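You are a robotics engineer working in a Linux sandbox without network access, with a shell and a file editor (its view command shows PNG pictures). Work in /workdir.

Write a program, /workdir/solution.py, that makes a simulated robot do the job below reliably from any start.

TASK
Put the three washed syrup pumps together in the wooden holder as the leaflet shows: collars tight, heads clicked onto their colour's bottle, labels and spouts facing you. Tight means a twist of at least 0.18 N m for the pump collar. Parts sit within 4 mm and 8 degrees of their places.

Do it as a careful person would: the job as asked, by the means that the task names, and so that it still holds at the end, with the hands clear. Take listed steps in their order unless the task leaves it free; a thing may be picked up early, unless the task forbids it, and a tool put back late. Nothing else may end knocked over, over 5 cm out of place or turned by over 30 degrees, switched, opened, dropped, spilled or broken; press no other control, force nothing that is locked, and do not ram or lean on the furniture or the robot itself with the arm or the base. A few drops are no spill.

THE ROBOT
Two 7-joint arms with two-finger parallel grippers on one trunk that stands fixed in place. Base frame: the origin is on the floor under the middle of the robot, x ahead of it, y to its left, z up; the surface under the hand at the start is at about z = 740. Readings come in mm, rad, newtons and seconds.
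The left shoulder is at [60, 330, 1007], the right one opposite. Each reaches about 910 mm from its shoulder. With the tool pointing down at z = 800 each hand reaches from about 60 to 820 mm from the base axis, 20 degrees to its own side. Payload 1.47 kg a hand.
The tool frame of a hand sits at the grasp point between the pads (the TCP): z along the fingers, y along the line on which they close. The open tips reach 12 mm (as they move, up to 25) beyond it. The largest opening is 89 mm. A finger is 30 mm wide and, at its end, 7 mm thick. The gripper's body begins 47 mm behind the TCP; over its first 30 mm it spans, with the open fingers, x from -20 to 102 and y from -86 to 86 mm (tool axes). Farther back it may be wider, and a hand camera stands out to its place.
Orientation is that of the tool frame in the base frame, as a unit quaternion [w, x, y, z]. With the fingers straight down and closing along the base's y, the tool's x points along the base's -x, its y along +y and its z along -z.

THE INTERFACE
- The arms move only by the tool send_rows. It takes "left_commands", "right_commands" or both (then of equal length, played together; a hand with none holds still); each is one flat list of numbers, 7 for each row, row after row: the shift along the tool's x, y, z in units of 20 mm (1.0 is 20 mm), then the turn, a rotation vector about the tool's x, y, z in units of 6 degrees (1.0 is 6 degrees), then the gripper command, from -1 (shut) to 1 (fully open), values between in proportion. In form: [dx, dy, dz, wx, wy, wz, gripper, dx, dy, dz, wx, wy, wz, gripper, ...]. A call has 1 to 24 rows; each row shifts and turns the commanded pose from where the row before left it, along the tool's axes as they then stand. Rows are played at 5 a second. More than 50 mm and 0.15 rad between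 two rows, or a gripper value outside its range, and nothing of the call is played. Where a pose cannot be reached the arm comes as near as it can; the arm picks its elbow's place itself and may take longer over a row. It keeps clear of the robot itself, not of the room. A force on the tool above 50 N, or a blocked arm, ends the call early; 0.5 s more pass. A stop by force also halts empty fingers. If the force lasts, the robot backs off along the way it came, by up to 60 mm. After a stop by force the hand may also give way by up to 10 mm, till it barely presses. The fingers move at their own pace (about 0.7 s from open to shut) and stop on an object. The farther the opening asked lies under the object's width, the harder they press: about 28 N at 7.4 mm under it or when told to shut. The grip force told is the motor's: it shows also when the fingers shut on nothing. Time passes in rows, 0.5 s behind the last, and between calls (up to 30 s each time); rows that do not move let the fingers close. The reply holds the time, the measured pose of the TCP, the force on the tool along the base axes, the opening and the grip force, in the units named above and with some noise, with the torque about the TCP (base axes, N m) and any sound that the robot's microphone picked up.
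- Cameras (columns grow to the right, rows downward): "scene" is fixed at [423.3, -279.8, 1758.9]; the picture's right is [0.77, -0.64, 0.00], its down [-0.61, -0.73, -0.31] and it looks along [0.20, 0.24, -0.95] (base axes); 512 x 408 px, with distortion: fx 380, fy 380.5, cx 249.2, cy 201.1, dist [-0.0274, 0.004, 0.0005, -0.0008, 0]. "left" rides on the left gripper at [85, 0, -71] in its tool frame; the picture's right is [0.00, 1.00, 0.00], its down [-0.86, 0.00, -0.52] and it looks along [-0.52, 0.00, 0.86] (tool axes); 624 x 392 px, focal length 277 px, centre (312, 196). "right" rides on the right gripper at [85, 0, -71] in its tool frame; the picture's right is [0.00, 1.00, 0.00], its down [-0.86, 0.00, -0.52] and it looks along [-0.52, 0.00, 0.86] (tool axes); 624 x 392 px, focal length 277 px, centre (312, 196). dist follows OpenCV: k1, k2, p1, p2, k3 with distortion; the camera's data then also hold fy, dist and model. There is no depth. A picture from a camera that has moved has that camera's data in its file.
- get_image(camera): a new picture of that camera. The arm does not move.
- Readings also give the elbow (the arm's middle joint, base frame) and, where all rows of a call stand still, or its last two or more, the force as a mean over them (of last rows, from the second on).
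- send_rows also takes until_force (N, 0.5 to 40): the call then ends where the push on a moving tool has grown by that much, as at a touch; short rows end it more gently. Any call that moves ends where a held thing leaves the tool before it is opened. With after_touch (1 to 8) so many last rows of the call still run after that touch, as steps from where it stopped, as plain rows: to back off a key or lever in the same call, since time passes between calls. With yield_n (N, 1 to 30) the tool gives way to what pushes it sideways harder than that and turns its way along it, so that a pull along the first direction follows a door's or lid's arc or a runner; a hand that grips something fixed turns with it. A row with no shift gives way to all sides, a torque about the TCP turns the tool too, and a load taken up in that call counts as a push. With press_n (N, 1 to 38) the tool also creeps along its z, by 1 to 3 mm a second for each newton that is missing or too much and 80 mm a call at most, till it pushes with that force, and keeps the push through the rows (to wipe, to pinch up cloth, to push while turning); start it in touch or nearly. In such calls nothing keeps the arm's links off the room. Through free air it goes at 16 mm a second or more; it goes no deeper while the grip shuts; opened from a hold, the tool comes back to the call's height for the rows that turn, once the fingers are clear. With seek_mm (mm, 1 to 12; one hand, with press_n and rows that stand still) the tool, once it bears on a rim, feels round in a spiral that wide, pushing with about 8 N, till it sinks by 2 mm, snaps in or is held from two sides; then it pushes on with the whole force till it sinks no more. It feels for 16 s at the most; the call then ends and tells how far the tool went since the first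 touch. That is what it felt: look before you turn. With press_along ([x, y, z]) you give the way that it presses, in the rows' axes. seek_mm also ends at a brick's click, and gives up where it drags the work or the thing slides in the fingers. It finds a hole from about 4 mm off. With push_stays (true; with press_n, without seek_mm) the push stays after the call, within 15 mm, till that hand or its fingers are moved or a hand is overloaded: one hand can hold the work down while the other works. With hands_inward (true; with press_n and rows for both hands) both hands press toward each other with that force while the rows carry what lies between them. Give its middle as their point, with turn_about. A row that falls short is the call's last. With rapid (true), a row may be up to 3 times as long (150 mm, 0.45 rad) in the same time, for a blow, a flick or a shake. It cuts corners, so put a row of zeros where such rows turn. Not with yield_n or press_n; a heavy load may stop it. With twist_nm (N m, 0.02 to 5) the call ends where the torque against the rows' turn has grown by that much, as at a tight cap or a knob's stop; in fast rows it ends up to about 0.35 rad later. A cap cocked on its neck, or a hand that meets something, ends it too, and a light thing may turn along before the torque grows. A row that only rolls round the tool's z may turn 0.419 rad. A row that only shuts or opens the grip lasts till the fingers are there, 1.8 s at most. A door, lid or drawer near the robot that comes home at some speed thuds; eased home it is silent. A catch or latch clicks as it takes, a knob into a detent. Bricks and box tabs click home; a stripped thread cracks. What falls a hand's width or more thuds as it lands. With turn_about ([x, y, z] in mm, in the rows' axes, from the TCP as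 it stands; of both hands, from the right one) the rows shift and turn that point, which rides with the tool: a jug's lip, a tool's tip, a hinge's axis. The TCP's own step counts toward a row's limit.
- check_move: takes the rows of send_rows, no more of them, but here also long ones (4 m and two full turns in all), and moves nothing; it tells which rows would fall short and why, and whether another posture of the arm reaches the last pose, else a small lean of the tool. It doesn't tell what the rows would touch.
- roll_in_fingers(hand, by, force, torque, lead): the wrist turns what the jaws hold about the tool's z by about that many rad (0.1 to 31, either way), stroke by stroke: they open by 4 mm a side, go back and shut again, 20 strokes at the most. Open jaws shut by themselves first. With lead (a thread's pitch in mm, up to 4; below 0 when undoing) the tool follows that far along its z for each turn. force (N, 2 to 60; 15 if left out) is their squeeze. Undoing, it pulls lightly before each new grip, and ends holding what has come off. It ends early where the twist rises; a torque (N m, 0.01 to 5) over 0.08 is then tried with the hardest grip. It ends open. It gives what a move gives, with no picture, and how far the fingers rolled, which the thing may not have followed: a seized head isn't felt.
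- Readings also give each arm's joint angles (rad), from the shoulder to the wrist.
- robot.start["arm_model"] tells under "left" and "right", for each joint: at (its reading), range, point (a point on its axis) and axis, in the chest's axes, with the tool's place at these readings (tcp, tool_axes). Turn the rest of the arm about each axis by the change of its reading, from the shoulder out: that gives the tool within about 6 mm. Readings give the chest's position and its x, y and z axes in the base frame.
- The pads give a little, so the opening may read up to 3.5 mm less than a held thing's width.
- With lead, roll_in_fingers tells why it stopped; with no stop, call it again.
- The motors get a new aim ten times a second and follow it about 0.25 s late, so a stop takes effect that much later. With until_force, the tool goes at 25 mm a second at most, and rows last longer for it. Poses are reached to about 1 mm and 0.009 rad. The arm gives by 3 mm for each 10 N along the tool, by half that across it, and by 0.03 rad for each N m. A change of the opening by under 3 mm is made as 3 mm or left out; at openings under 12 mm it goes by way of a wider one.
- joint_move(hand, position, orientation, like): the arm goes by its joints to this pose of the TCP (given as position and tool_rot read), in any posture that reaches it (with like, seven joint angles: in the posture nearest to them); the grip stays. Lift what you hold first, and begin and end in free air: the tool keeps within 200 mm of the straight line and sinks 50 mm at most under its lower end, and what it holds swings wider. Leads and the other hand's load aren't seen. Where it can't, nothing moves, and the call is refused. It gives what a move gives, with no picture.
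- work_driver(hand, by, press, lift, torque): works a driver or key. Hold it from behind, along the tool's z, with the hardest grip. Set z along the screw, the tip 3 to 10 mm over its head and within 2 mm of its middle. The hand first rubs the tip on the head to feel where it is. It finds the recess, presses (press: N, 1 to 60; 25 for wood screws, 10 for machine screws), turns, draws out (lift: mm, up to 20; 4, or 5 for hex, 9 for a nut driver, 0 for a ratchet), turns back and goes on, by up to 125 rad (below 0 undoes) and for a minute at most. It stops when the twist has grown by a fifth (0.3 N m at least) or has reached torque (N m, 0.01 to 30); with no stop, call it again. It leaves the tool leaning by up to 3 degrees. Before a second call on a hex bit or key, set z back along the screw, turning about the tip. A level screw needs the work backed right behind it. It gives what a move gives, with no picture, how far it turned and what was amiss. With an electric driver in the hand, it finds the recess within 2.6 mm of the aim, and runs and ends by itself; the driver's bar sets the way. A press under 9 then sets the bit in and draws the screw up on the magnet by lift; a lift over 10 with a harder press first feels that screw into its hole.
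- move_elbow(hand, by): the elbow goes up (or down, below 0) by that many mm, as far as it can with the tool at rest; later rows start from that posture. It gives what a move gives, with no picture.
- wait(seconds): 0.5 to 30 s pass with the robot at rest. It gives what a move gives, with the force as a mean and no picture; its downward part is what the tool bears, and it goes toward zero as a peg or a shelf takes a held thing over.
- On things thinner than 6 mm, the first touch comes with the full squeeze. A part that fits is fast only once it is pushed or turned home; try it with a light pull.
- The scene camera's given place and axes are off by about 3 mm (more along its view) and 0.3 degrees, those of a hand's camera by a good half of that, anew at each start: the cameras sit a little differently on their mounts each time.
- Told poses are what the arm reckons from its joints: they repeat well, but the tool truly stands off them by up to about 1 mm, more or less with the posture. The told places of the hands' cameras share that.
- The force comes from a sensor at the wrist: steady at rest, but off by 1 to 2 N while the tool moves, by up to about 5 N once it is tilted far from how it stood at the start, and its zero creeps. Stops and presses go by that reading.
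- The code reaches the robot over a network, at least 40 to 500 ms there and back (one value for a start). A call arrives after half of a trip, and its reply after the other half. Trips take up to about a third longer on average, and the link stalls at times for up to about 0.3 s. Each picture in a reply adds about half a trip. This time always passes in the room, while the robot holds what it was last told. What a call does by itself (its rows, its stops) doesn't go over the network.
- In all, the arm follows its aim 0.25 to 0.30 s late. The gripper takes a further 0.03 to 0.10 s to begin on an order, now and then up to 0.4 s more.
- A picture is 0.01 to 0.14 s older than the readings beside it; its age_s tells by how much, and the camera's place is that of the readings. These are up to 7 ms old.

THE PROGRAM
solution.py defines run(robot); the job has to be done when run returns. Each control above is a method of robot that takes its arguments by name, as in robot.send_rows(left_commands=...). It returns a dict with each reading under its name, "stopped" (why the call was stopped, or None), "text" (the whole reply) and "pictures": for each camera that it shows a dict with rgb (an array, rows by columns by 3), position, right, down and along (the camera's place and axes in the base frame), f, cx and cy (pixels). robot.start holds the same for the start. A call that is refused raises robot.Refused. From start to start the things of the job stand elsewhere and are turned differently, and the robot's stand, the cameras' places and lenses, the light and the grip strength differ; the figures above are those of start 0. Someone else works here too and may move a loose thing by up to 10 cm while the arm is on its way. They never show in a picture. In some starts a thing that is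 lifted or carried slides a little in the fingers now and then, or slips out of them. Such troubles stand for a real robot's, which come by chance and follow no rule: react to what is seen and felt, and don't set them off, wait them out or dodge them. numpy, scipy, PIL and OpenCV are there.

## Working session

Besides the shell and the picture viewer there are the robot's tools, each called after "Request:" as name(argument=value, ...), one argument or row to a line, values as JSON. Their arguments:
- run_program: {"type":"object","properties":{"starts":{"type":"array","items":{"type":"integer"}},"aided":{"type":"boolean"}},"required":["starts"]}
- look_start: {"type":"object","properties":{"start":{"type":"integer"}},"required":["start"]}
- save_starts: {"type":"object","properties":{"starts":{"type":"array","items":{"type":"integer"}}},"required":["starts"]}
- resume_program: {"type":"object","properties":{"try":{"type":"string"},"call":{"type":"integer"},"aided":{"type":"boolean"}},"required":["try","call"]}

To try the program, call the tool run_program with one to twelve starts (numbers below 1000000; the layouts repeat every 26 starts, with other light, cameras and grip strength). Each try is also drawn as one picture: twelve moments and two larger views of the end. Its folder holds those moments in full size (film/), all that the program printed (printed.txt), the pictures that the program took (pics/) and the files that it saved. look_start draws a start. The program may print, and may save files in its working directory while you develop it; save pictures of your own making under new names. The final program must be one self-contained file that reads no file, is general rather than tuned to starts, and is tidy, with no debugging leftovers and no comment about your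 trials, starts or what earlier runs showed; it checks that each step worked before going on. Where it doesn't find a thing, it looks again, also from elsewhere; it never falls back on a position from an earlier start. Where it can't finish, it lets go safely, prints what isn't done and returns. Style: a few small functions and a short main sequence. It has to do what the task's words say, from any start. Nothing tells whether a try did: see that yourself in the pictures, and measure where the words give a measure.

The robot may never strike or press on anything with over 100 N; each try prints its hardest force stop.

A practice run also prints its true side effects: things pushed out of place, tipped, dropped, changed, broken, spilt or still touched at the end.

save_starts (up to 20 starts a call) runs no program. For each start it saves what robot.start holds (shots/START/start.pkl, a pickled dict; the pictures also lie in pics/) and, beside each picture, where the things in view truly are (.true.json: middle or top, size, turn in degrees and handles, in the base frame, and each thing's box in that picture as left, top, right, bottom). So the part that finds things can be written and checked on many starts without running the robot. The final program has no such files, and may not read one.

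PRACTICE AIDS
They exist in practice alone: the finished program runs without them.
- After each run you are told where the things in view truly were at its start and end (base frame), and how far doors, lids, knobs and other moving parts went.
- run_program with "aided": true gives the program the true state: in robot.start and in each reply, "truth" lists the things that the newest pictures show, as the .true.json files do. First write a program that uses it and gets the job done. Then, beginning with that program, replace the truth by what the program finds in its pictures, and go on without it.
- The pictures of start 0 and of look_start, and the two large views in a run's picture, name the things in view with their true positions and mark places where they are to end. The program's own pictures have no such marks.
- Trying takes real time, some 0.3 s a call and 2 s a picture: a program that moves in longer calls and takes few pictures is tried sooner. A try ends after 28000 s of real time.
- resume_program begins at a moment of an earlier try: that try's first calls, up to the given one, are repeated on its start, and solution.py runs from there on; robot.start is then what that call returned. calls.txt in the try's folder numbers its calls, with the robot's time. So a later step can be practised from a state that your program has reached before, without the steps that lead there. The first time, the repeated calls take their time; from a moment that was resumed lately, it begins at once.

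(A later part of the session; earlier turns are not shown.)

```bash
cd /workdir; wc -l src/*.py; cat src/a_head.py src/b_shapes.py src/c_room.py
```

```text
  100 src/a_head.py
   90 src/b_shapes.py
  206 src/c_room.py
   96 src/d_hand.py
  169 src/e_view.py
  105 src/f_find.py
  171 src/g_bench.py
  186 src/h_task.py
 1123 total
"""Puts three syrup pumps together in their wooden holder, in the order of the leaflet.

The right hand does all the fitting, with a fresh close look before each grip and each fit. A part that it can't
take from straight above is first carried to a free spot by whichever hand reaches it.
Lengths are in mm and angles in degrees. A part's frame has its origin at the foot of its axis, z up along the
axis and x toward the label or spout.
"""
from dataclasses import dataclass, field
from itertools import cycle, product

import cv2
import numpy as np
from scipy.ndimage import gaussian_filter1d
from scipy.spatial import ConvexHull
from scipy.spatial.transform import Rotation

TABLE = 740.0
HOLDER_TOP = TABLE + 35.5
POCKET_PITCH = 90.0
COLOURS = ('yellow', 'red', 'green')  # from left to right, as the leaflet shows them
KINDS = ('bottle', 'barrel', 'piston', 'collar', 'head')  # in the order in which they are fitted
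HEIGHT = {'bottle': 126, 'barrel': 125, 'piston': 64, 'collar': 27, 'head': 24}
SEAT = {'bottle': TABLE + 4, 'barrel': TABLE + 14, 'piston': TABLE + 109, 'collar': TABLE + 114.5, 'head': TABLE + 161}
SHOULDER = {'left': np.array([60, 330, 1007.0]), 'right': np.array([60, -330, 1007.0])}
WIDE = 89.0
UP = np.array([0, 0, 1.0])


class Trouble(Exception):
    """A step did not work out; it may be tried again."""


# ---------------------------------------------------------------- frames

def frame(position=(0, 0, 0), yaw=0.0, pitch=0.0, roll=0.0):
    """A 4 x 4 pose, turned about z, then about its own y, then about its own x."""
    pose = np.eye(4)
    pose[:3, :3] = Rotation.from_euler('ZYX', [yaw, pitch, roll], degrees=True).as_matrix()
    pose[:3, 3] = position
    return pose


def tool_frame(position, yaw, lean=0.0, roll=0.0):
    """A tool pose with the camera toward yaw and the fingers down, swung toward yaw by lean."""
    pose = np.eye(4)
    pose[:3, :3] = Rotation.from_euler('ZXY', [yaw, roll, -lean], degrees=True).as_matrix() * [1, -1, -1]
    pose[:3, 3] = position
    return pose


def tool_angles(pose):
    """The yaw, lean and roll of tool_frame."""
    yaw, roll, pitch = Rotation.from_matrix(pose[:3, :3] * [1, -1, -1]).as_euler('ZXY', degrees=True)
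    return np.array([yaw, -pitch, roll])


def shifted(pose, by):
    pose = pose.copy()
    pose[:3, 3] += by
    return pose


def at_height(pose, z):
    return shifted(pose, UP * (z - pose[2, 3]))


def apply(pose, points):
    return np.asarray(points, float) @ pose[:3, :3].T + pose[:3, 3]


def wrap(angle):
    return (angle + 180) % 360 - 180


def yaw_of(pose):
    return np.degrees(np.arctan2(pose[1, 0], pose[0, 0]))


def tilt_of(pose):
    return np.degrees(np.arccos(np.clip(pose[2, 2], -1, 1)))


def gap(pose, other):
    """The level distance between two poses."""
    return np.hypot(*(pose[:2, 3] - other[:2, 3]))


def outward(side, position):
    """The direction in which a point lies from a shoulder."""
    return np.degrees(np.arctan2(position[1] - SHOULDER[side][1], position[0] - SHOULDER[side][0]))


@dataclass(eq=False)
class Thing:
    kind: str
    pose: np.ndarray
    colour: str = None
    score: float = 0.0
    tried: list = field(default_factory=list)  # the grips with which it did not get to its place



# ---------------------------------------------------------------- shapes of the things

def oblong(length, width, z, corner=0.0, y=0.0):
    """A level outline with these half sizes and rounded corners."""
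    angles = np.radians(np.arange(5, 360, 10) if corner else np.arange(45, 360, 90))
    way = np.column_stack([np.cos(angles), np.sin(angles)])
    points = np.sign(way) * [length - corner, width - corner] + corner * way + [0, y]
    return np.column_stack([points, np.full(len(points), z)])


def ring(radius, z):
    return oblong(radius, radius, z, radius)


class Solid:
    """A convex body between two outlines, of which those named in rims show as edges."""

    def __init__(self, low, high, rims=(0, 1)):
        self.ends, self.rims = np.array([low, high]), rims
        self.corners = np.vstack(self.ends)
        self.middle = self.corners.mean(axis=0)
        self.radius = np.linalg.norm(self.corners - self.middle, axis=1).max()
        self.planes = np.unique(ConvexHull(self.corners).equations.round(4), axis=0)

    def edges(self, eye):
        """The lines that may show from this viewpoint, as pairs of points."""
        low, high = self.ends
        facing = np.sum(np.cross(np.roll(low, -1, 0) - low, high - low) * (eye - low), axis=1) > 0
        turning = (facing != np.roll(facing, 1)) | (len(low) == 4)
        return np.concatenate([np.stack([low, high], 1)[turning]] + [loop(self.ends[k]) for k in self.rims])

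    def hides(self, points, eye):
        depth = points @ self.planes[:, :3].T + self.planes[:, 3] + 0.15
        slope = (eye - points) @ self.planes[:, :3].T
        crossing = -depth / np.where(slope == 0, 1e-9, slope)
        enters = np.where(slope < 0, crossing, 0).max(axis=1).clip(0)
        leaves = np.where(slope >= 0, crossing, 1).min(axis=1).clip(None, 1)
        return enters < leaves


def loop(outline):
    return np.stack([outline, np.roll(outline, -1, 0)], 1)


def rod(radius, low, high, rims=(0, 1)):
    return Solid(ring(radius, low), ring(radius, high), rims)


def slab(length, width, low, high):
    return Solid(oblong(length, width, low), oblong(length, width, high))


def pipe(radius, start, end):
    way = np.subtract(end, start)
    pose = frame(start, pitch=np.degrees(np.arctan2(way[0], way[2])))
    return Solid(apply(pose, ring(radius, 0)), apply(pose, ring(radius, np.linalg.norm(way))), ())


SOLIDS = {
    'bottle': [Solid(oblong(24.3, 24.3, 3, 7), oblong(24.3, 24.3, 96, 7), (0,)),
               Solid(oblong(24.3, 24.3, 96, 7), oblong(20.7, 20.7, 103, 7), ()), rod(13.4, 103, 126, (1,))],
    'barrel': [rod(3.3, 0, 76, (0,)), Solid(ring(5, 82), ring(10.2, 92), ()), rod(10.2, 92, 116.4, ()), rod(13.7, 116.4, 125.2)],
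    'piston': [rod(5.5, 0, 19, ()), rod(6.5, 19, 27.6), rod(4.8, 27.6, 61.6, ()), Solid(ring(4.8, 61.6), ring(3.4, 64), (1,))],
    'collar': [Solid(ring(17.85, 0.4), ring(17.5, 26.1))],
    'head': [rod(8.7, 0, 12.3, (0,)), rod(12.9, 12.3, 23.7), pipe(3.1, (12, 0, 18.4), (46.5, 0, 17.2)),
             pipe(3, (46.5, 0, 17.2), (46.5, 0, 9))],
    'holder': [slab(37.5, 134.4, 0, 35.5)],
    'stand': [slab(85, 25, 127, 130), slab(85, 40, 0, 3)] + [Solid(*(oblong(1.5, 25, z) + (x, 0, 0) for z in (3, 127))) for x in (-83.5, 83.5)],
    'rack': [slab(80, 25, 0, 24)],
    'board': [slab(85, 25, 0, 12)],
    'leaflet': [Solid(oblong(110, 235, 0) + (105, 0, 0), oblong(110, 235, 105) + (105, 0, 0)),
                Solid(oblong(100, 220, 100) + (115, 0, 0), oblong(20, 220, 380) + (195, 0, 0))],
}
HOLES = {'bottle': [ring(10.9, 126)], 'barrel': [ring(8.3, 125.2)], 'collar': [ring(5.4, 27.2)], 'head': [ring(5, 0)],
         'holder': [oblong(26, 26, 35.5, y=y) for y in (-POCKET_PITCH, 0, POCKET_PITCH)]}


def tip_reach(opening):
    """How far the fingertips stand beyond the TCP; they swing forward as they close."""
    return np.sqrt(55 ** 2 - (opening / 2 - 9) ** 2) - 30


def finger_solids(opening):
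    """Bodies in the tool frame that amply cover the pads and their links."""
    y, tip = opening / 2, tip_reach(opening)
    outlines = [(16, 5.5, tip + 2, y + 4), (17, 10, tip - 40, y + 8.5), (17, 13, tip - 48, y + 12), (17, 22, -62, 42)]
    return [Solid(*(oblong(length, width, z, y=side * middle) for length, width, z, middle in pair))
            for side in (-1, 1) for pair in zip(outlines, outlines[1:])]

# ---------------------------------------------------------------- clearance and reach

# Upright blocks that cover each thing: middle x and y, half length, half width, corner radius, top.
BLOCKS = {
    'bottle': [(0, 0, 25, 25, 6, 103), (0, 0, 14, 14, 14, 126)],
    'barrel': [(0, 0, 14, 14, 14, 125)],
    'piston': [(0, 0, 6, 6, 6, 64)],
    'collar': [(0, 0, 18, 18, 18, 27)],
    'head': [(0, 0, 13, 13, 13, 24), (30, 0, 20, 3.5, 3.5, 21)],
    'holder': [(0, 0, 38, 135, 0, 36)],
    'stand': [(0, 0, 86, 26, 0, 130), (0, 0, 86, 41, 0, 4)],
    'rack': [(0, 0, 80, 25, 0, 24)],
    'board': [(0, 0, 85, 25, 0, 12)] + [(x, 0, 5, 5, 5, 32) for x in (-58, 0, 58)],
    'leaflet': [(125, 0, 125, 232, 0, 100)] + [(172 + 12 * k, 0, 150 - 12 * k, 216, 0, 140 + 40 * k) for k in range(8)],
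}


def blocks_of(things):
    """Rows of x, y, yaw (rad), half length, half width, corner radius, top."""
    rows = [(0, 0, 0, 2000, 2000, 0, TABLE)]
    for thing in things:
        for x, y, *size, top in BLOCKS[thing.kind]:
            middle = apply(thing.pose, (x, y, top))
            rows.append((*middle[:2], np.radians(yaw_of(thing.pose)), *size, middle[2]))
    return np.array(rows)


def distances(points, blocks):
    """From each point to each block; below 0 inside."""
    x, y, yaw, length, width, corner, top = blocks.T
    dx, dy = points[:, :1] - x, points[:, 1:2] - y
    u = np.abs(dx * np.cos(yaw) + dy * np.sin(yaw)) - length + corner
    v = np.abs(dy * np.cos(yaw) - dx * np.sin(yaw)) - width + corner
    beside = np.hypot(np.maximum(u, 0), np.maximum(v, 0)) + np.minimum(np.maximum(u, v), 0) - corner
    above = points[:, 2:] - top
    return np.hypot(np.maximum(beside, 0), np.maximum(above, 0)) + np.minimum(np.maximum(beside, above), 0)


def finger_balls(opening):
    """Balls (x, y, z, radius) in the tool frame that cover the fingers."""
    y, tip = opening / 2, tip_reach(opening)
    one = [(x, y + 3.5, tip - 4, 4) for x in (-11, -4, 4, 11)]
    one += [(x, y + 6.5, tip - back, 7) for x in (-9, 0, 9) for back in (15, 27, 39)]
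    one += [(0, y + 9 + 27 * k, (tip - 48) * (1 - k) - 58 * k, 10) for k in (0, 0.33, 0.67, 1)]
    return np.array([(x, s * y, z, r) for x, y, z, r in one for s in (-1, 1)])


BODY_BALLS = np.array(
    [(x, y, -57, 11) for x in (-11, 11) for y in (-44, -22, 0, 22, 44)]
    + [(0, y, -80, 27) for y in (-30, 0, 30)] + [(0, y, z, 36) for y in (-18, 18) for z in (-110, -135)]
    + [(0, 0, z, 42) for z in (-170, -210, -255)] + [(93, 0, -80, 25), (66, 0, -105, 10)]
    + [(-51, y, z, 9) for y in (-11, 0, 11) for z in (-89, -102, -116)] + [(-37, 0, -94, 14), (0, -46, -172, 14)])


def wrist_of(side, pose):
    """Where the wrist joint stands, and the direction from the tool's axis to it."""
    along, behind = pose[:3, 2], pose[:3, 3] - 247 * pose[:3, 2]
    inward = (SHOULDER[side] - behind) * [1, 1, 0]
    inward -= along * (inward @ along)
    inward /= np.linalg.norm(inward)
    return behind + 76 * inward, inward


def reach_left(side, pose):
    """How much farther the arm could stretch; below 0 where the pose is out of its reach."""
    wrist, inward = wrist_of(side, pose)
    span = np.linalg.norm(wrist - SHOULDER[side])
    if pose[:3, 0] @ inward > np.cos(np.radians(14)) or span < 190:
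        return -1.0
    return 646 - span


def clearance(side, pose, opening, blocks, own):
    """The least room round the hand and wrist. The fingers may come close to what they stand over or are to grip."""
    fingers = finger_balls(opening)
    points = apply(pose, fingers[:, :3])
    beside = blocks[blocks[:, 6] > np.min(points[:, 2] - fingers[:, 3])]
    room = np.min(distances(points, beside) - fingers[:, 3:], initial=99)
    wrist, inward = wrist_of(side, pose)
    across = np.cross(inward, pose[:3, 2])
    points = np.vstack([apply(pose, BODY_BALLS[:, :3]), wrist + 45 * across, wrist - 45 * across])
    radii = np.append(BODY_BALLS[:, 3], [52, 52])
    to_own = np.min(distances(points, own) - radii[:, None])
    return min(room, np.min(distances(points, blocks) - radii[:, None]), 4 * to_own)


# ---------------------------------------------------------------- choosing a grip

HANDY = 25  # the cost up to which a part is fitted from where it stands


@dataclass
class Grip:
    """A way to hold a part: the tool's pose in the part's frame, and the width between the pads."""
    side: str
    offset: np.ndarray
    width: float
    opening: float
    cost: float = 0.0


def grip_offset(point, yaw, lean, width):
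    """The tool pose whose pads reach down to the given point, with the upright line over it well between them."""
    pose = tool_frame((0, 0, 0), yaw, lean)
    corner = apply(pose, (-11 * np.sign(lean + 1e-6), 0, tip_reach(width) - 4)) - 4 * UP
    inset = np.sign(lean + 1e-6) * np.interp(abs(lean), [0, 40, 60], [11, 0, -3])
    return shifted(pose, point - corner - inset * frame(yaw=yaw)[:3, 0])


def holds_on(kind, for_fitting):
    """Where the pads may go on an upright part: lowest point, width, yaws in the part's frame, and a cost."""
    around = np.arange(0, 360, 15)
    if kind == 'bottle':
        body = [((0, 0, 70), 49, (0, 90, 180, 270), 0)]
        return body if for_fitting else body + [((0, 0, 108), 27, around, 6)]
    if kind == 'head':
        disc = [((0, 0, 4), 26, (off, off + 180), abs(off) / 5) for off in (0, -14, 14, -26, 26)]
        return disc if for_fitting else disc + [((35, 0, 9), 6.2, (0, 180), 12), ((18, 0, 3), 62.5, (-90, 90), 25)]
    return [{'barrel': ((0, 0, 117), 27, around, 0), 'piston': ((0, 0, 34), 10, around, 0), 'collar': ((0, 0, 4), 35.5, around, 0)}[kind]]


def travel_height(things):
    """The height over which nothing stands in the way."""
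    return max([TABLE + 139] + [t.pose[2, 3] + HEIGHT[t.kind] for t in things if t.kind in HEIGHT]) + 18


class Site:
    """A part standing among the other things."""

    def __init__(self, part, others):
        stack = [t for t in others if t.kind in HEIGHT and gap(t.pose, part.pose) < 8]
        self.part, self.rise = part, travel_height(others) - part.pose[2, 3]
        self.blocks, self.own = blocks_of(t for t in others if t not in stack), blocks_of([part, *stack])[1:]

    def awkwardness(self, grip, turn=0):
        """What it costs to hold the part here and lift it straight up; infinite where that can't be done."""
        pose = self.part.pose @ frame(yaw=turn) @ grip.offset
        stretch = min(reach_left(grip.side, pose), reach_left(grip.side, shifted(pose, UP * self.rise)))
        yaw, lean, _ = tool_angles(pose)
        askew = abs(wrap(yaw - outward(grip.side, pose[:3, 3])))
        if stretch < 0 or (abs(lean) > 25 and askew > 110 - lean):
            return np.inf
        room = clearance(grip.side, pose, grip.opening, self.blocks, self.own)
        if room < 3:
            return np.inf
        return 2 * max(0, 16 - room) + 0.3 * max(0, 30 - stretch) + 0.03 * askew + 0.15 * max(0, askew - 140)

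    def best_turn(self, grip):
        """The least cost of a grip here, and the turn of the part that gives it. Only round parts may be turned."""
        turns = (0,) if self.part.kind in ('bottle', 'head') else range(0, 360, 20)
        return min((self.awkwardness(grip, turn), turn) for turn in turns)

    def grips(self, for_fitting):
        """The grips with which the part can be lifted, the best first."""
        sides, leans = SHOULDER, (0, -10, 10, -20, 20, 30, 40, 50, 60)
        if for_fitting:
            sides, leans = ['right'], (0, -10, 10, 20, 30) if self.part.kind in ('barrel', 'piston') else (0,)
        grips = []
        for side, lean, (point, width, yaws, cost) in product(sides, leans, holds_on(self.part.kind, for_fitting)):
            for yaw, (spare, narrow) in product(yaws, ((20, 0), (11, 8))):
                grip = Grip(side, grip_offset(point, yaw, lean, width), width, min(width + spare, WIDE))
                failed = sum(np.trace(grip.offset[:3, :3].T @ tried.offset[:3, :3]) > 2.8 for tried in self.part.tried)
                grip.cost = self.awkwardness(grip) + cost + narrow + 0.3 * abs(lean) + 12 * failed
                grips.append(grip)
        return sorted((grip for grip in grips if grip.cost < np.inf), key=lambda grip: grip.cost)


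def fitting_grip(part, seat, others):
    """The best grip of the right hand that takes a part from where it stands to its seat, or None."""
    grips, there = Site(part, others).grips(True)[:16], Site(Thing(part.kind, seat), others)
    for grip in grips:
        grip.cost += there.best_turn(grip)[0]
    return min((grip for grip in grips if grip.cost < np.inf), key=lambda grip: grip.cost, default=None)


def free_spots(things, near):
    """Places on the table that the right hand reaches from above, the roomy and near ones first."""
    holder = next(t for t in things if t.kind == 'holder')
    spots = np.array([(x, y, TABLE + 1) for x in range(330, 740, 25) for y in holder.pose[1, 3] + np.arange(-500, 500, 25)])
    room = distances(spots, blocks_of(things)[1:]).min(axis=1)
    usable = (room > 45) & (np.linalg.norm(spots - SHOULDER['right'], axis=1) < 690)
    order = np.argsort(0.1 * np.linalg.norm(spots - near, axis=1)[usable] - np.minimum(room[usable], 95))
    return spots[usable][order] - UP


def plan_set_down(part, grip, seat, others, later):
    """The cost and pose of a free spot at which a part so held can be set down, to be fitted from there later on."""
    best = (np.inf, None)
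    for spot, turn in product(free_spots([part, *later], part.pose[:3, 3])[:36:3], (0, -30, 30, -60, 60, -90, 90)):
        moved = Thing(part.kind, frame(spot, outward(grip.side, spot) + turn - tool_angles(grip.offset)[0]))
        cost = Site(moved, others).awkwardness(grip)
        if cost < best[0] and (then := fitting_grip(moved, seat, later)) and cost + then.cost < best[0]:
            best = (cost + then.cost, moved.pose)
            if best[0] < 15:
                break
    return best


def plan_relay(part, seat, others, later):
    """A grip for a part, and the pose in which to set it down."""
    for grip in Site(part, others).grips(False)[:40:4]:
        cost, pose = plan_set_down(part, grip, seat, others, later)
        if cost < HANDY:
            return grip, pose
    raise Trouble(f'there is no way to take the {part.kind}')
```

```bash
cd /workdir; cat src/d_hand.py src/e_view.py src/f_find.py
```

```text
# ---------------------------------------------------------------- moving a hand

def line(side, start, end, step=40.0):
    """Poses from start to end, a row apart. The wrist turns the way round that keeps it off its stop."""
    ends = []
    for pose in (start, end):
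        yaw, lean, roll = tool_angles(pose)
        ahead = outward(side, pose[:3, 3])
        ends.append(np.array([*pose[:3, 3], ahead + wrap(yaw - ahead), lean, roll]))
    change = ends[1] - ends[0]
    count = int(max(np.linalg.norm(change[:3]) / step, np.linalg.norm(change[3:]) / 8)) + 1
    return [tool_frame(p[:3], *p[3:]) for p in np.linspace(*ends, count + 1)[1:]]


class Hand:
    def __init__(self, robot, side):
        self.robot, self.side, self.reply = robot, side, robot.start
        self.asked, self.mount_error = WIDE, np.eye(4)
        self.part = self.grip = self.origin = None

    def reading(self, name):
        return self.reply[f'{self.side}_{name}']

    @property
    def pose(self):
        pose = frame(self.reading('position'))
        pose[:3, :3] = Rotation.from_quat(np.roll(self.reading('tool_rot'), -1)).as_matrix()
        return pose

    def play(self, poses, **options):
        """Goes through the poses, and tells whether it got to the last without being stopped."""
        steps = [np.linalg.inv(a) @ b for a, b in zip([self.pose] + poses, poses)]
        rows = [[*s[:3, 3] / 20, *Rotation.from_matrix(s[:3, :3]).as_rotvec(degrees=True) / 6, 2 * self.asked / WIDE - 1]
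                for s in steps]
        for first in range(0, len(rows), 24):
            commands = {f'{self.side}_commands': np.ravel(rows[first:first + 24]).tolist()}
            self.reply = self.robot.send_rows(**commands, **options)
            self.follow_part()
            if self.reply['stopped']:
                return False
        return True

    def follow_part(self):
        if self.part:
            self.part.pose = self.pose @ np.linalg.inv(self.grip.offset)
            if self.reading('opening') < self.grip.width - 5:
                kind, self.part = self.part.kind, None
                raise Trouble(f'the {kind} slipped out of the fingers')

    def move(self, *poses, within=3.0):
        """Goes through free air, and corrects the last pose till it is within so many mm."""
        path = [pose for start, end in zip([self.pose, *poses], poses) for pose in line(self.side, start, end)]
        for _ in range(4):
            if not self.play(path + [poses[-1]]):
                raise Trouble(f'the {self.side} hand was stopped: {self.reply["stopped"]}')
            miss = np.linalg.norm(apply(self.pose, (0, 0, 40)) - apply(poses[-1], (0, 0, 40)))
            if miss < within:
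                return
            path = line(self.side, self.pose, poses[-1])
        if miss > 3:
            raise Trouble(f'the {self.side} hand fell short by {miss:.0f} mm')

    def feel(self, pose, force=5.0, step=3.0):
        """Goes slowly to a pose or to a touch, and tells how many mm it stayed above that pose."""
        self.play(line(self.side, self.pose, pose, step), until_force=force)
        return self.pose[2, 3] - pose[2, 3]

    def rise(self, by):
        self.play(line(self.side, self.pose, shifted(self.pose, UP * by), 15))

    def open_to(self, opening):
        self.asked = opening
        self.play([self.pose])

    def let_go(self):
        self.part = None
        self.open_to(self.grip.opening)

    def take_posture(self, pose):
        quaternion = np.roll(Rotation.from_matrix(pose[:3, :3]).as_quat(), 1)
        self.reply = self.robot.joint_move(hand=self.side, position=pose[:3, 3].tolist(), orientation=quaternion.tolist(),
                                           like=[0, 0, 0, 1.8, 0, 1.3, 0])

    def look(self):
        picture = self.robot.get_image(camera=self.side)['pictures'][self.side]
        return View(picture, self.pose, self.reading('opening'), self.mount_error)

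    def lowest(self, pose):
        """The height of the lowest point of the fingers, or of what they hold, with the tool at this pose."""
        points = apply(pose, list(product((-15, 15), (-50, 50), (25,))))
        if self.part:
            corners = np.vstack([solid.corners for solid in SOLIDS[self.part.kind]])
            points = np.vstack([points, apply(pose @ np.linalg.inv(self.grip.offset), corners)])
        return points[:, 2].min()


# ---------------------------------------------------------------- pictures

# Each tone's span of hue, saturation and brightness, the table's brightness being 1.
TONES = {
    'red': ((-12, 8), (0.25, 1), (0.3, 9)), 'brown': ((8, 25), (0.22, 1), (0.12, 1.3)), 'wood': ((25, 38), (0.28, 1), (0.25, 9)),
    'yellow': ((38, 58), (0.3, 1), (0.35, 9)), 'green': ((100, 165), (0.17, 1), (0.25, 9)),
    'table': ((-180, 180), (0, 0.15), (0.65, 1.3)),
    'black': ((-180, 180), (0, 0.25), (0, 0.6)), 'dark': ((-180, 180), (0, 0.15), (0.3, 0.8)), 'white': ((-180, 180), (0, 0.14), (1.3, 9)),
}


def bodies_of(things):
    return [(thing.pose, solid) for thing in things for solid in SOLIDS[thing.kind]]


class View:
    """A picture from a hand's camera, with its colours told as multiples of the table's grey."""

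    def __init__(self, picture, tool, opening, mount_error):
        self.focal, self.centre = picture['f'], np.array([picture['cx'], picture['cy']]) - 0.5
        self.camera = np.eye(4)
        self.camera[:3] = np.column_stack([picture[name] for name in ('right', 'down', 'along', 'position')])
        self.camera = self.camera @ mount_error
        self.tool, self.fingers = tool, [(tool, solid) for solid in finger_solids(opening)]
        self.rgb = cv2.GaussianBlur(np.asarray(picture['rgb'], np.float32), (0, 0), 0.6)
        top = self.rgb.max(axis=2)
        greyish = (self.clear_of([]) > 0) & (np.ptp(self.rgb, axis=2) < 0.3 * top) & (top > 50)
        self.rgb /= np.median(self.rgb[greyish], axis=0)
        self.hsv = cv2.cvtColor(self.rgb, cv2.COLOR_RGB2HSV)
        self.hsv[..., 0] = wrap(self.hsv[..., 0])

    @property
    def eye(self):
        return self.camera[:3, 3]

    def project(self, points, nudge=np.eye(4)):
        back = np.linalg.inv(self.camera @ nudge).astype(points.dtype)
        local = points @ back[:3, :3].T + back[:3, 3]
        return self.centre + self.focal * local[..., :2] / np.maximum(local[..., 2:], 1)

    def shows(self, pixels, margin=3):
        return np.all(np.abs(pixels - self.centre) < self.centre - margin, axis=-1)

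    def tone(self, name):
        low, high = np.array(TONES[name], float).T
        return np.float32(cv2.inRange(self.hsv, low, high) > 0)

    def clear_of(self, things):
        """1 at the pixels that show neither the fingers nor these things."""
        clear = np.ones(self.rgb.shape[:2], np.float32)
        for pose, solid in self.fingers + bodies_of(things):
            cv2.fillConvexPoly(clear, cv2.convexHull(np.int32(self.project(apply(pose, solid.corners)))), 0)
        return cv2.erode(clear, np.ones((5, 5)))

    def sees(self, points, bodies):
        """Which of the points lie in the picture with nothing in front of them."""
        seen = self.shows(self.project(points))
        sight = points.mean(axis=0) - self.eye
        for pose, solid in self.fingers + bodies:
            middle = apply(pose, solid.middle) - self.eye
            aside = np.linalg.norm(middle - sight * np.clip(middle @ sight / (sight @ sight), 0, 1))
            if seen.any() and aside < solid.radius + np.linalg.norm(np.ptp(points, axis=0)) / 2:
                back = np.linalg.inv(pose)
                seen[seen] = ~solid.hides(apply(back, points[seen]), apply(back, self.eye))
        return seen


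def sample(image, pixels):
    pixels = np.float32(np.clip(pixels, -9, 9999))
    return cv2.remap(image, pixels[..., 0], pixels[..., 1], cv2.INTER_LINEAR)


# ---------------------------------------------------------------- fitting a shape to the edges in pictures

REACH = np.arange(-20, 20.25, 0.5)  # the pixels across an expected edge at which the real one is sought


def nudged(by):
    """A pose from three shifts and three small turns."""
    pose = frame(by[:3])
    pose[:3, :3] = Rotation.from_rotvec(by[3:], degrees=True).as_matrix()
    return pose


def visible_edges(thing, view, bodies):
    """Points on the thing's edges as the view should show them, their directions in the picture, and their lengths."""
    eye = apply(np.linalg.inv(thing.pose), view.eye)
    lines = [solid.edges(eye) for solid in SOLIDS[thing.kind]] + [loop(hole) for hole in HOLES.get(thing.kind, [])]
    lines = apply(thing.pose, np.concatenate(lines))
    spans = np.diff(view.project(lines), axis=1)[:, 0]
    lengths = np.linalg.norm(spans, axis=1) + 1e-6
    counts = np.ceil(np.minimum(lengths, 600) / 4).astype(int)
    index = np.repeat(np.arange(len(lines)), counts)
    share = np.concatenate([(np.arange(n) + 0.5) / n for n in counts])[:, None]
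    points = lines[index, 0] * (1 - share) + lines[index, 1] * share
    seen = view.sees(points, bodies + bodies_of([thing]))
    index = index[seen]
    return points[seen], spans[index] / lengths[index, None], np.minimum(lengths / counts, 4)[index]


def edge_evidence(thing, view, bodies, pivot):
    """For each edge point: the contrast met across it, how it shifts with the thing and the camera, and its length."""
    points, along, lengths = visible_edges(thing, view, bodies)
    if len(points) < 8:
        return None
    pixels, across = view.project(points), along[:, ::-1] * [1, -1]
    scan = pixels[:, None] + REACH[:, None] * across[:, None]
    colours = sum(sample(view.rgb, scan + side * along[:, None]) for side in (-1.2, 0, 1.2)) / 3
    contrast = np.linalg.norm(np.gradient(colours, 0.5, axis=1), axis=2) * view.shows(scan, 1)
    contrast = gaussian_filter1d(contrast, 1, axis=1) / np.sqrt(colours.max(axis=2).mean(axis=1, keepdims=True) + 0.05)
    steps = [nudged(by) for by in 0.1 * np.eye(6)]
    moved = [view.project(apply(pivot @ step @ np.linalg.inv(pivot), points)) for step in steps]
    moved += [view.project(points, step) for step in steps]
    return contrast, np.einsum('kij,ij->ik', np.array(moved) - pixels, across) / 0.1, lengths


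def best_guess(contrast, shifts, lengths):
    """Tries many changes of pose, ever closer round the best, for the one that lays the most edge on contrast."""
    table, rows = np.minimum(contrast, 0.15) * lengths[:, None], np.arange(len(lengths))[:, None]
    dice, best = np.random.default_rng(0).normal(size=(400, shifts.shape[1])), np.zeros(shifts.shape[1])
    dice[0] = 0
    for scale, blur in ((1, 3), (0.5, 2), (0.25, 1)):
        tries = best + scale * dice
        columns = np.clip(np.round((shifts @ tries.T - REACH[0]) / 0.5), 0, len(REACH) - 1).astype(int)
        sums = gaussian_filter1d(table, blur, axis=1)[rows, columns].sum(axis=0)
        best = tries[np.argmax(sums * (1 - 0.01 * np.sum(tries ** 2, axis=1)))]
    return best


def nearest_edges(contrast, expected):
    """Where the clearest edge near each expected place lies, and how clear it is."""
    before, middle, after = contrast[:, :-2], contrast[:, 1:-1], contrast[:, 2:]
    peaks = np.where((middle > before) & (middle >= after), middle, 0)
    columns = np.argmax(np.sqrt(peaks) * np.exp(-((REACH[1:-1] - expected[:, None]) / 2.5) ** 2), axis=1)
    a, b, c = (side[np.arange(len(columns)), columns] for side in (before, middle, after))
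    return REACH[columns + 1] + 0.25 * (a - c) / np.minimum(a - 2 * b + c, -1e-6), b


def fit(thing, views, others, spread, pivot=None, camera_spread=np.zeros(6)):
    """Moves a thing onto its edges in the views, and scores it by the share of them that were found.

    spread tells how far it may be off along and about the axes of pivot: by default level ones through its middle.
    With camera_spread the views' camera is corrected too, and that correction is returned.
    """
    if pivot is None:
        pivot = frame(apply(thing.pose, (0, 0, HEIGHT.get(thing.kind, 0) / 2)))
    spreads, bodies = np.append(spread, camera_spread), bodies_of(others)
    start, so_far, correction, thing.score = thing.pose, np.zeros(12), np.eye(4), 0.0
    for round_ in range(3):
        evidence = [found for found in (edge_evidence(thing, view, bodies, pivot) for view in views) if found]
        if not evidence:
            break
        contrast, shifts, lengths = (np.concatenate(part) for part in zip(*evidence))
        shifts = shifts * spreads
        change = np.zeros(12) if round_ else best_guess(contrast, shifts, lengths)
        for _ in range(4):
            places, clearness = nearest_edges(contrast, shifts @ change)
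            misses = places - shifts @ change
            weights = 0.5 * lengths * np.clip(clearness / 0.06 - 0.25, 0, 1) / (1 + (misses / 0.7) ** 2) ** 2
            change = np.linalg.solve(shifts.T * weights @ shifts + np.eye(12), shifts.T * weights @ places - so_far)
        so_far += change
        thing.pose = pivot @ nudged((so_far * spreads)[:6]) @ np.linalg.inv(pivot) @ start
        thing.score = lengths @ ((np.abs(misses) < 1) & (clearness > 0.035)) / (lengths.sum() + 15)
        for view in views:
            view.camera = view.camera @ nudged((change * spreads)[6:])
        correction = correction @ nudged((change * spreads)[6:])
    return correction


# ---------------------------------------------------------------- finding things

CELL = 2.0
GRID = np.stack(np.meshgrid(np.arange(230, 960, CELL), np.arange(-760, 560, CELL), indexing='ij'), axis=-1)
# For each kind: its tone, the height at which to seek its outline, and the turn after which that outline repeats.
SIGNS = {'holder': ('wood', 35, 180), 'rack': ('white', 24, 180), 'board': ('white', 12, 180), 'bottle': ('brown', 97, 90),
         'barrel': ('white', 139, 1), 'collar': ('black', 20, 1), 'head': (None, 18, 360)}
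# The ways in which a kind may stand, other than upright on the table: the height of its origin, and its roll.
STANCES = {'barrel': [(14, 0)], 'piston': [(4, 0)], 'head': [(0, 0), (12, 0), (24, 180)]}
# How far a standing thing may be from where it is thought to be, along and about the base's axes.
SPREAD = {'bottle': (4, 4, 0.4, 0, 0, 8), 'barrel': (3, 3, 0.5, 0.5, 0.5, 0), 'piston': (2, 2, 0.4, 0.6, 0.6, 0),
          'collar': (4, 4, 0.4, 0, 0, 0), 'head': (4, 4, 1.5, 2, 2, 8),
          'holder': (4, 9, 0, 0, 0, 2), 'rack': (4, 4, 0, 0, 0, 3), 'board': (4, 4, 0, 0, 0, 3)}
CAMERA_SPREAD = (1.2, 1.2, 2.5, 0.15, 0.15, 0.15)
FOUND, CONFIRMED = 0.5, 0.38  # the scores from which a thing counts as seen: anywhere, and where it was expected


def tone_from_above(views, tone, height, hiding):
    """For each cell of a level plane, the share of the views that show this tone there."""
    points = np.dstack([GRID, np.full(GRID.shape[:2], TABLE + height)]).astype(np.float32)
    shown, looks = 0, 0.3
    for view in views:
        pixels = view.project(points)
        clear = sample(view.clear_of(hiding), pixels)
        shown, looks = shown + clear * sample(view.tone(tone), pixels), looks + clear
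    return shown / looks


def stencil(kind, pose):
    """Weights that sum to 1 over a thing's outline from above, and to -1 over a band round it."""
    half = int(max(np.abs(apply(pose, solid.corners)[:, :2]).max() for solid in SOLIDS[kind]) / CELL) + 8
    inside = np.zeros((2 * half + 1, 2 * half + 1), np.uint8)
    bores = HOLES[kind] if kind == 'barrel' else []
    for points, value in [(solid.corners, 1) for solid in SOLIDS[kind]] + [(bore, 0) for bore in bores]:
        cv2.fillConvexPoly(inside, cv2.convexHull(np.int32(16 * (half + apply(pose, points)[:, 1::-1] / CELL))), value, shift=4)
    band = cv2.dilate(inside, cv2.getStructuringElement(cv2.MORPH_ELLIPSE, (11, 11))) - inside
    return np.float32(inside / inside.sum() - band / band.sum())


def likely_places(kind, shares, period):
    """The level poses at which the kind's outline matches the tone best, and how well."""
    yaws = np.arange(-period // 2, period // 2, 6 if period == 180 else 10)
    matches = np.array([cv2.filter2D(shares ** 1.5, -1, stencil(kind, frame(yaw=yaw))) for yaw in yaws])
    best = matches.max(axis=0)
    for _ in range(5):
        cell = np.unravel_index(np.argmax(best), best.shape)
        if best[cell] > 0.15:
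            yield frame((*GRID[cell], TABLE), yaws[np.argmax(matches[:, cell[0], cell[1]])]), best[cell]
        best[np.linalg.norm(GRID - GRID[cell], axis=-1) < 35] = 0


def nearest_views(views, pose, count=4):
    showing = [view for view in views if view.shows(view.project(pose[:3, 3] + 15 * UP))]
    return sorted(showing, key=lambda view: gap(view.camera, pose))[:count]


def places_to_try(kind, colour, views, known):
    if kind == 'piston':
        return [(rack.pose @ frame((x, 0, 0)), 0) for rack in known if rack.kind == 'rack' for x in (-50, 0, 50)]
    tone, height, period = SIGNS[kind]
    hiding = {kind, 'bottle', 'leaflet', 'rack' if kind == 'board' else kind, 'stand' if kind != 'barrel' else kind}
    shares = tone_from_above(views, tone or colour, height, [thing for thing in known if thing.kind in hiding])
    return likely_places(kind, shares, period)


def find(kind, colour, views, known):
    """The best match in the views for one more thing of this kind, or None."""
    found = []
    for place, match in places_to_try(kind, colour, views, known):
        for lift, roll in STANCES.get(kind, [(0, 0)]):
            thing = Thing(kind, place @ frame((0, 0, lift), roll=roll), colour)
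            fit(thing, nearest_views(views, place), known, SPREAD[kind])
            if thing.score > FOUND and all(gap(other.pose, thing.pose) > 20 for other in known if other.kind == kind):
                found.append((thing.score + match, thing))
        if any(thing.score > 0.8 for _, thing in found):
            break
    return max(found, key=lambda pair: pair[0])[1] if found else None


def has_gone(thing, view, others):
    """Whether the view shows bare table where a thing should be."""
    solid = max(SOLIDS[thing.kind], key=lambda solid: np.ptp(solid.corners[:, 1]))
    points = apply(thing.pose, (solid.corners + solid.middle) / 2)
    return view.sees(points, bodies_of(others)).all() and sample(view.tone('table'), view.project(points[None])).mean() > 0.9


def read_label(bottle, views, others):
    """Where a view shows the label's coloured band, notes its colour and turns the bottle's frame toward it."""
    band, best = np.array([(24.5, y, z) for y in range(-12, 13, 4) for z in range(75, 88, 3)]), 0.1
    for face, view in product([bottle.pose @ frame(yaw=yaw) for yaw in (0, 90, 180, 270)], views):
        points = apply(face, band)
        sight = view.eye - points.mean(axis=0)
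        squareness = face[:3, 0] @ sight / np.linalg.norm(sight)
        if squareness > best and view.sees(points, bodies_of(others)).all():
            for colour in COLOURS:
                if sample(view.tone(colour), view.project(points[None])).mean() > 0.7:
                    best, bottle.colour, bottle.pose = squareness, colour, face


def stand_under(barrels):
    ends = max(product(barrels, barrels), key=lambda pair: gap(pair[0].pose, pair[1].pose))
    first, last = (barrel.pose[:3, 3] for barrel in ends)
    return Thing('stand', at_height(frame((first + last) / 2, np.degrees(np.arctan2(*(last - first)[1::-1]))), TABLE))
```

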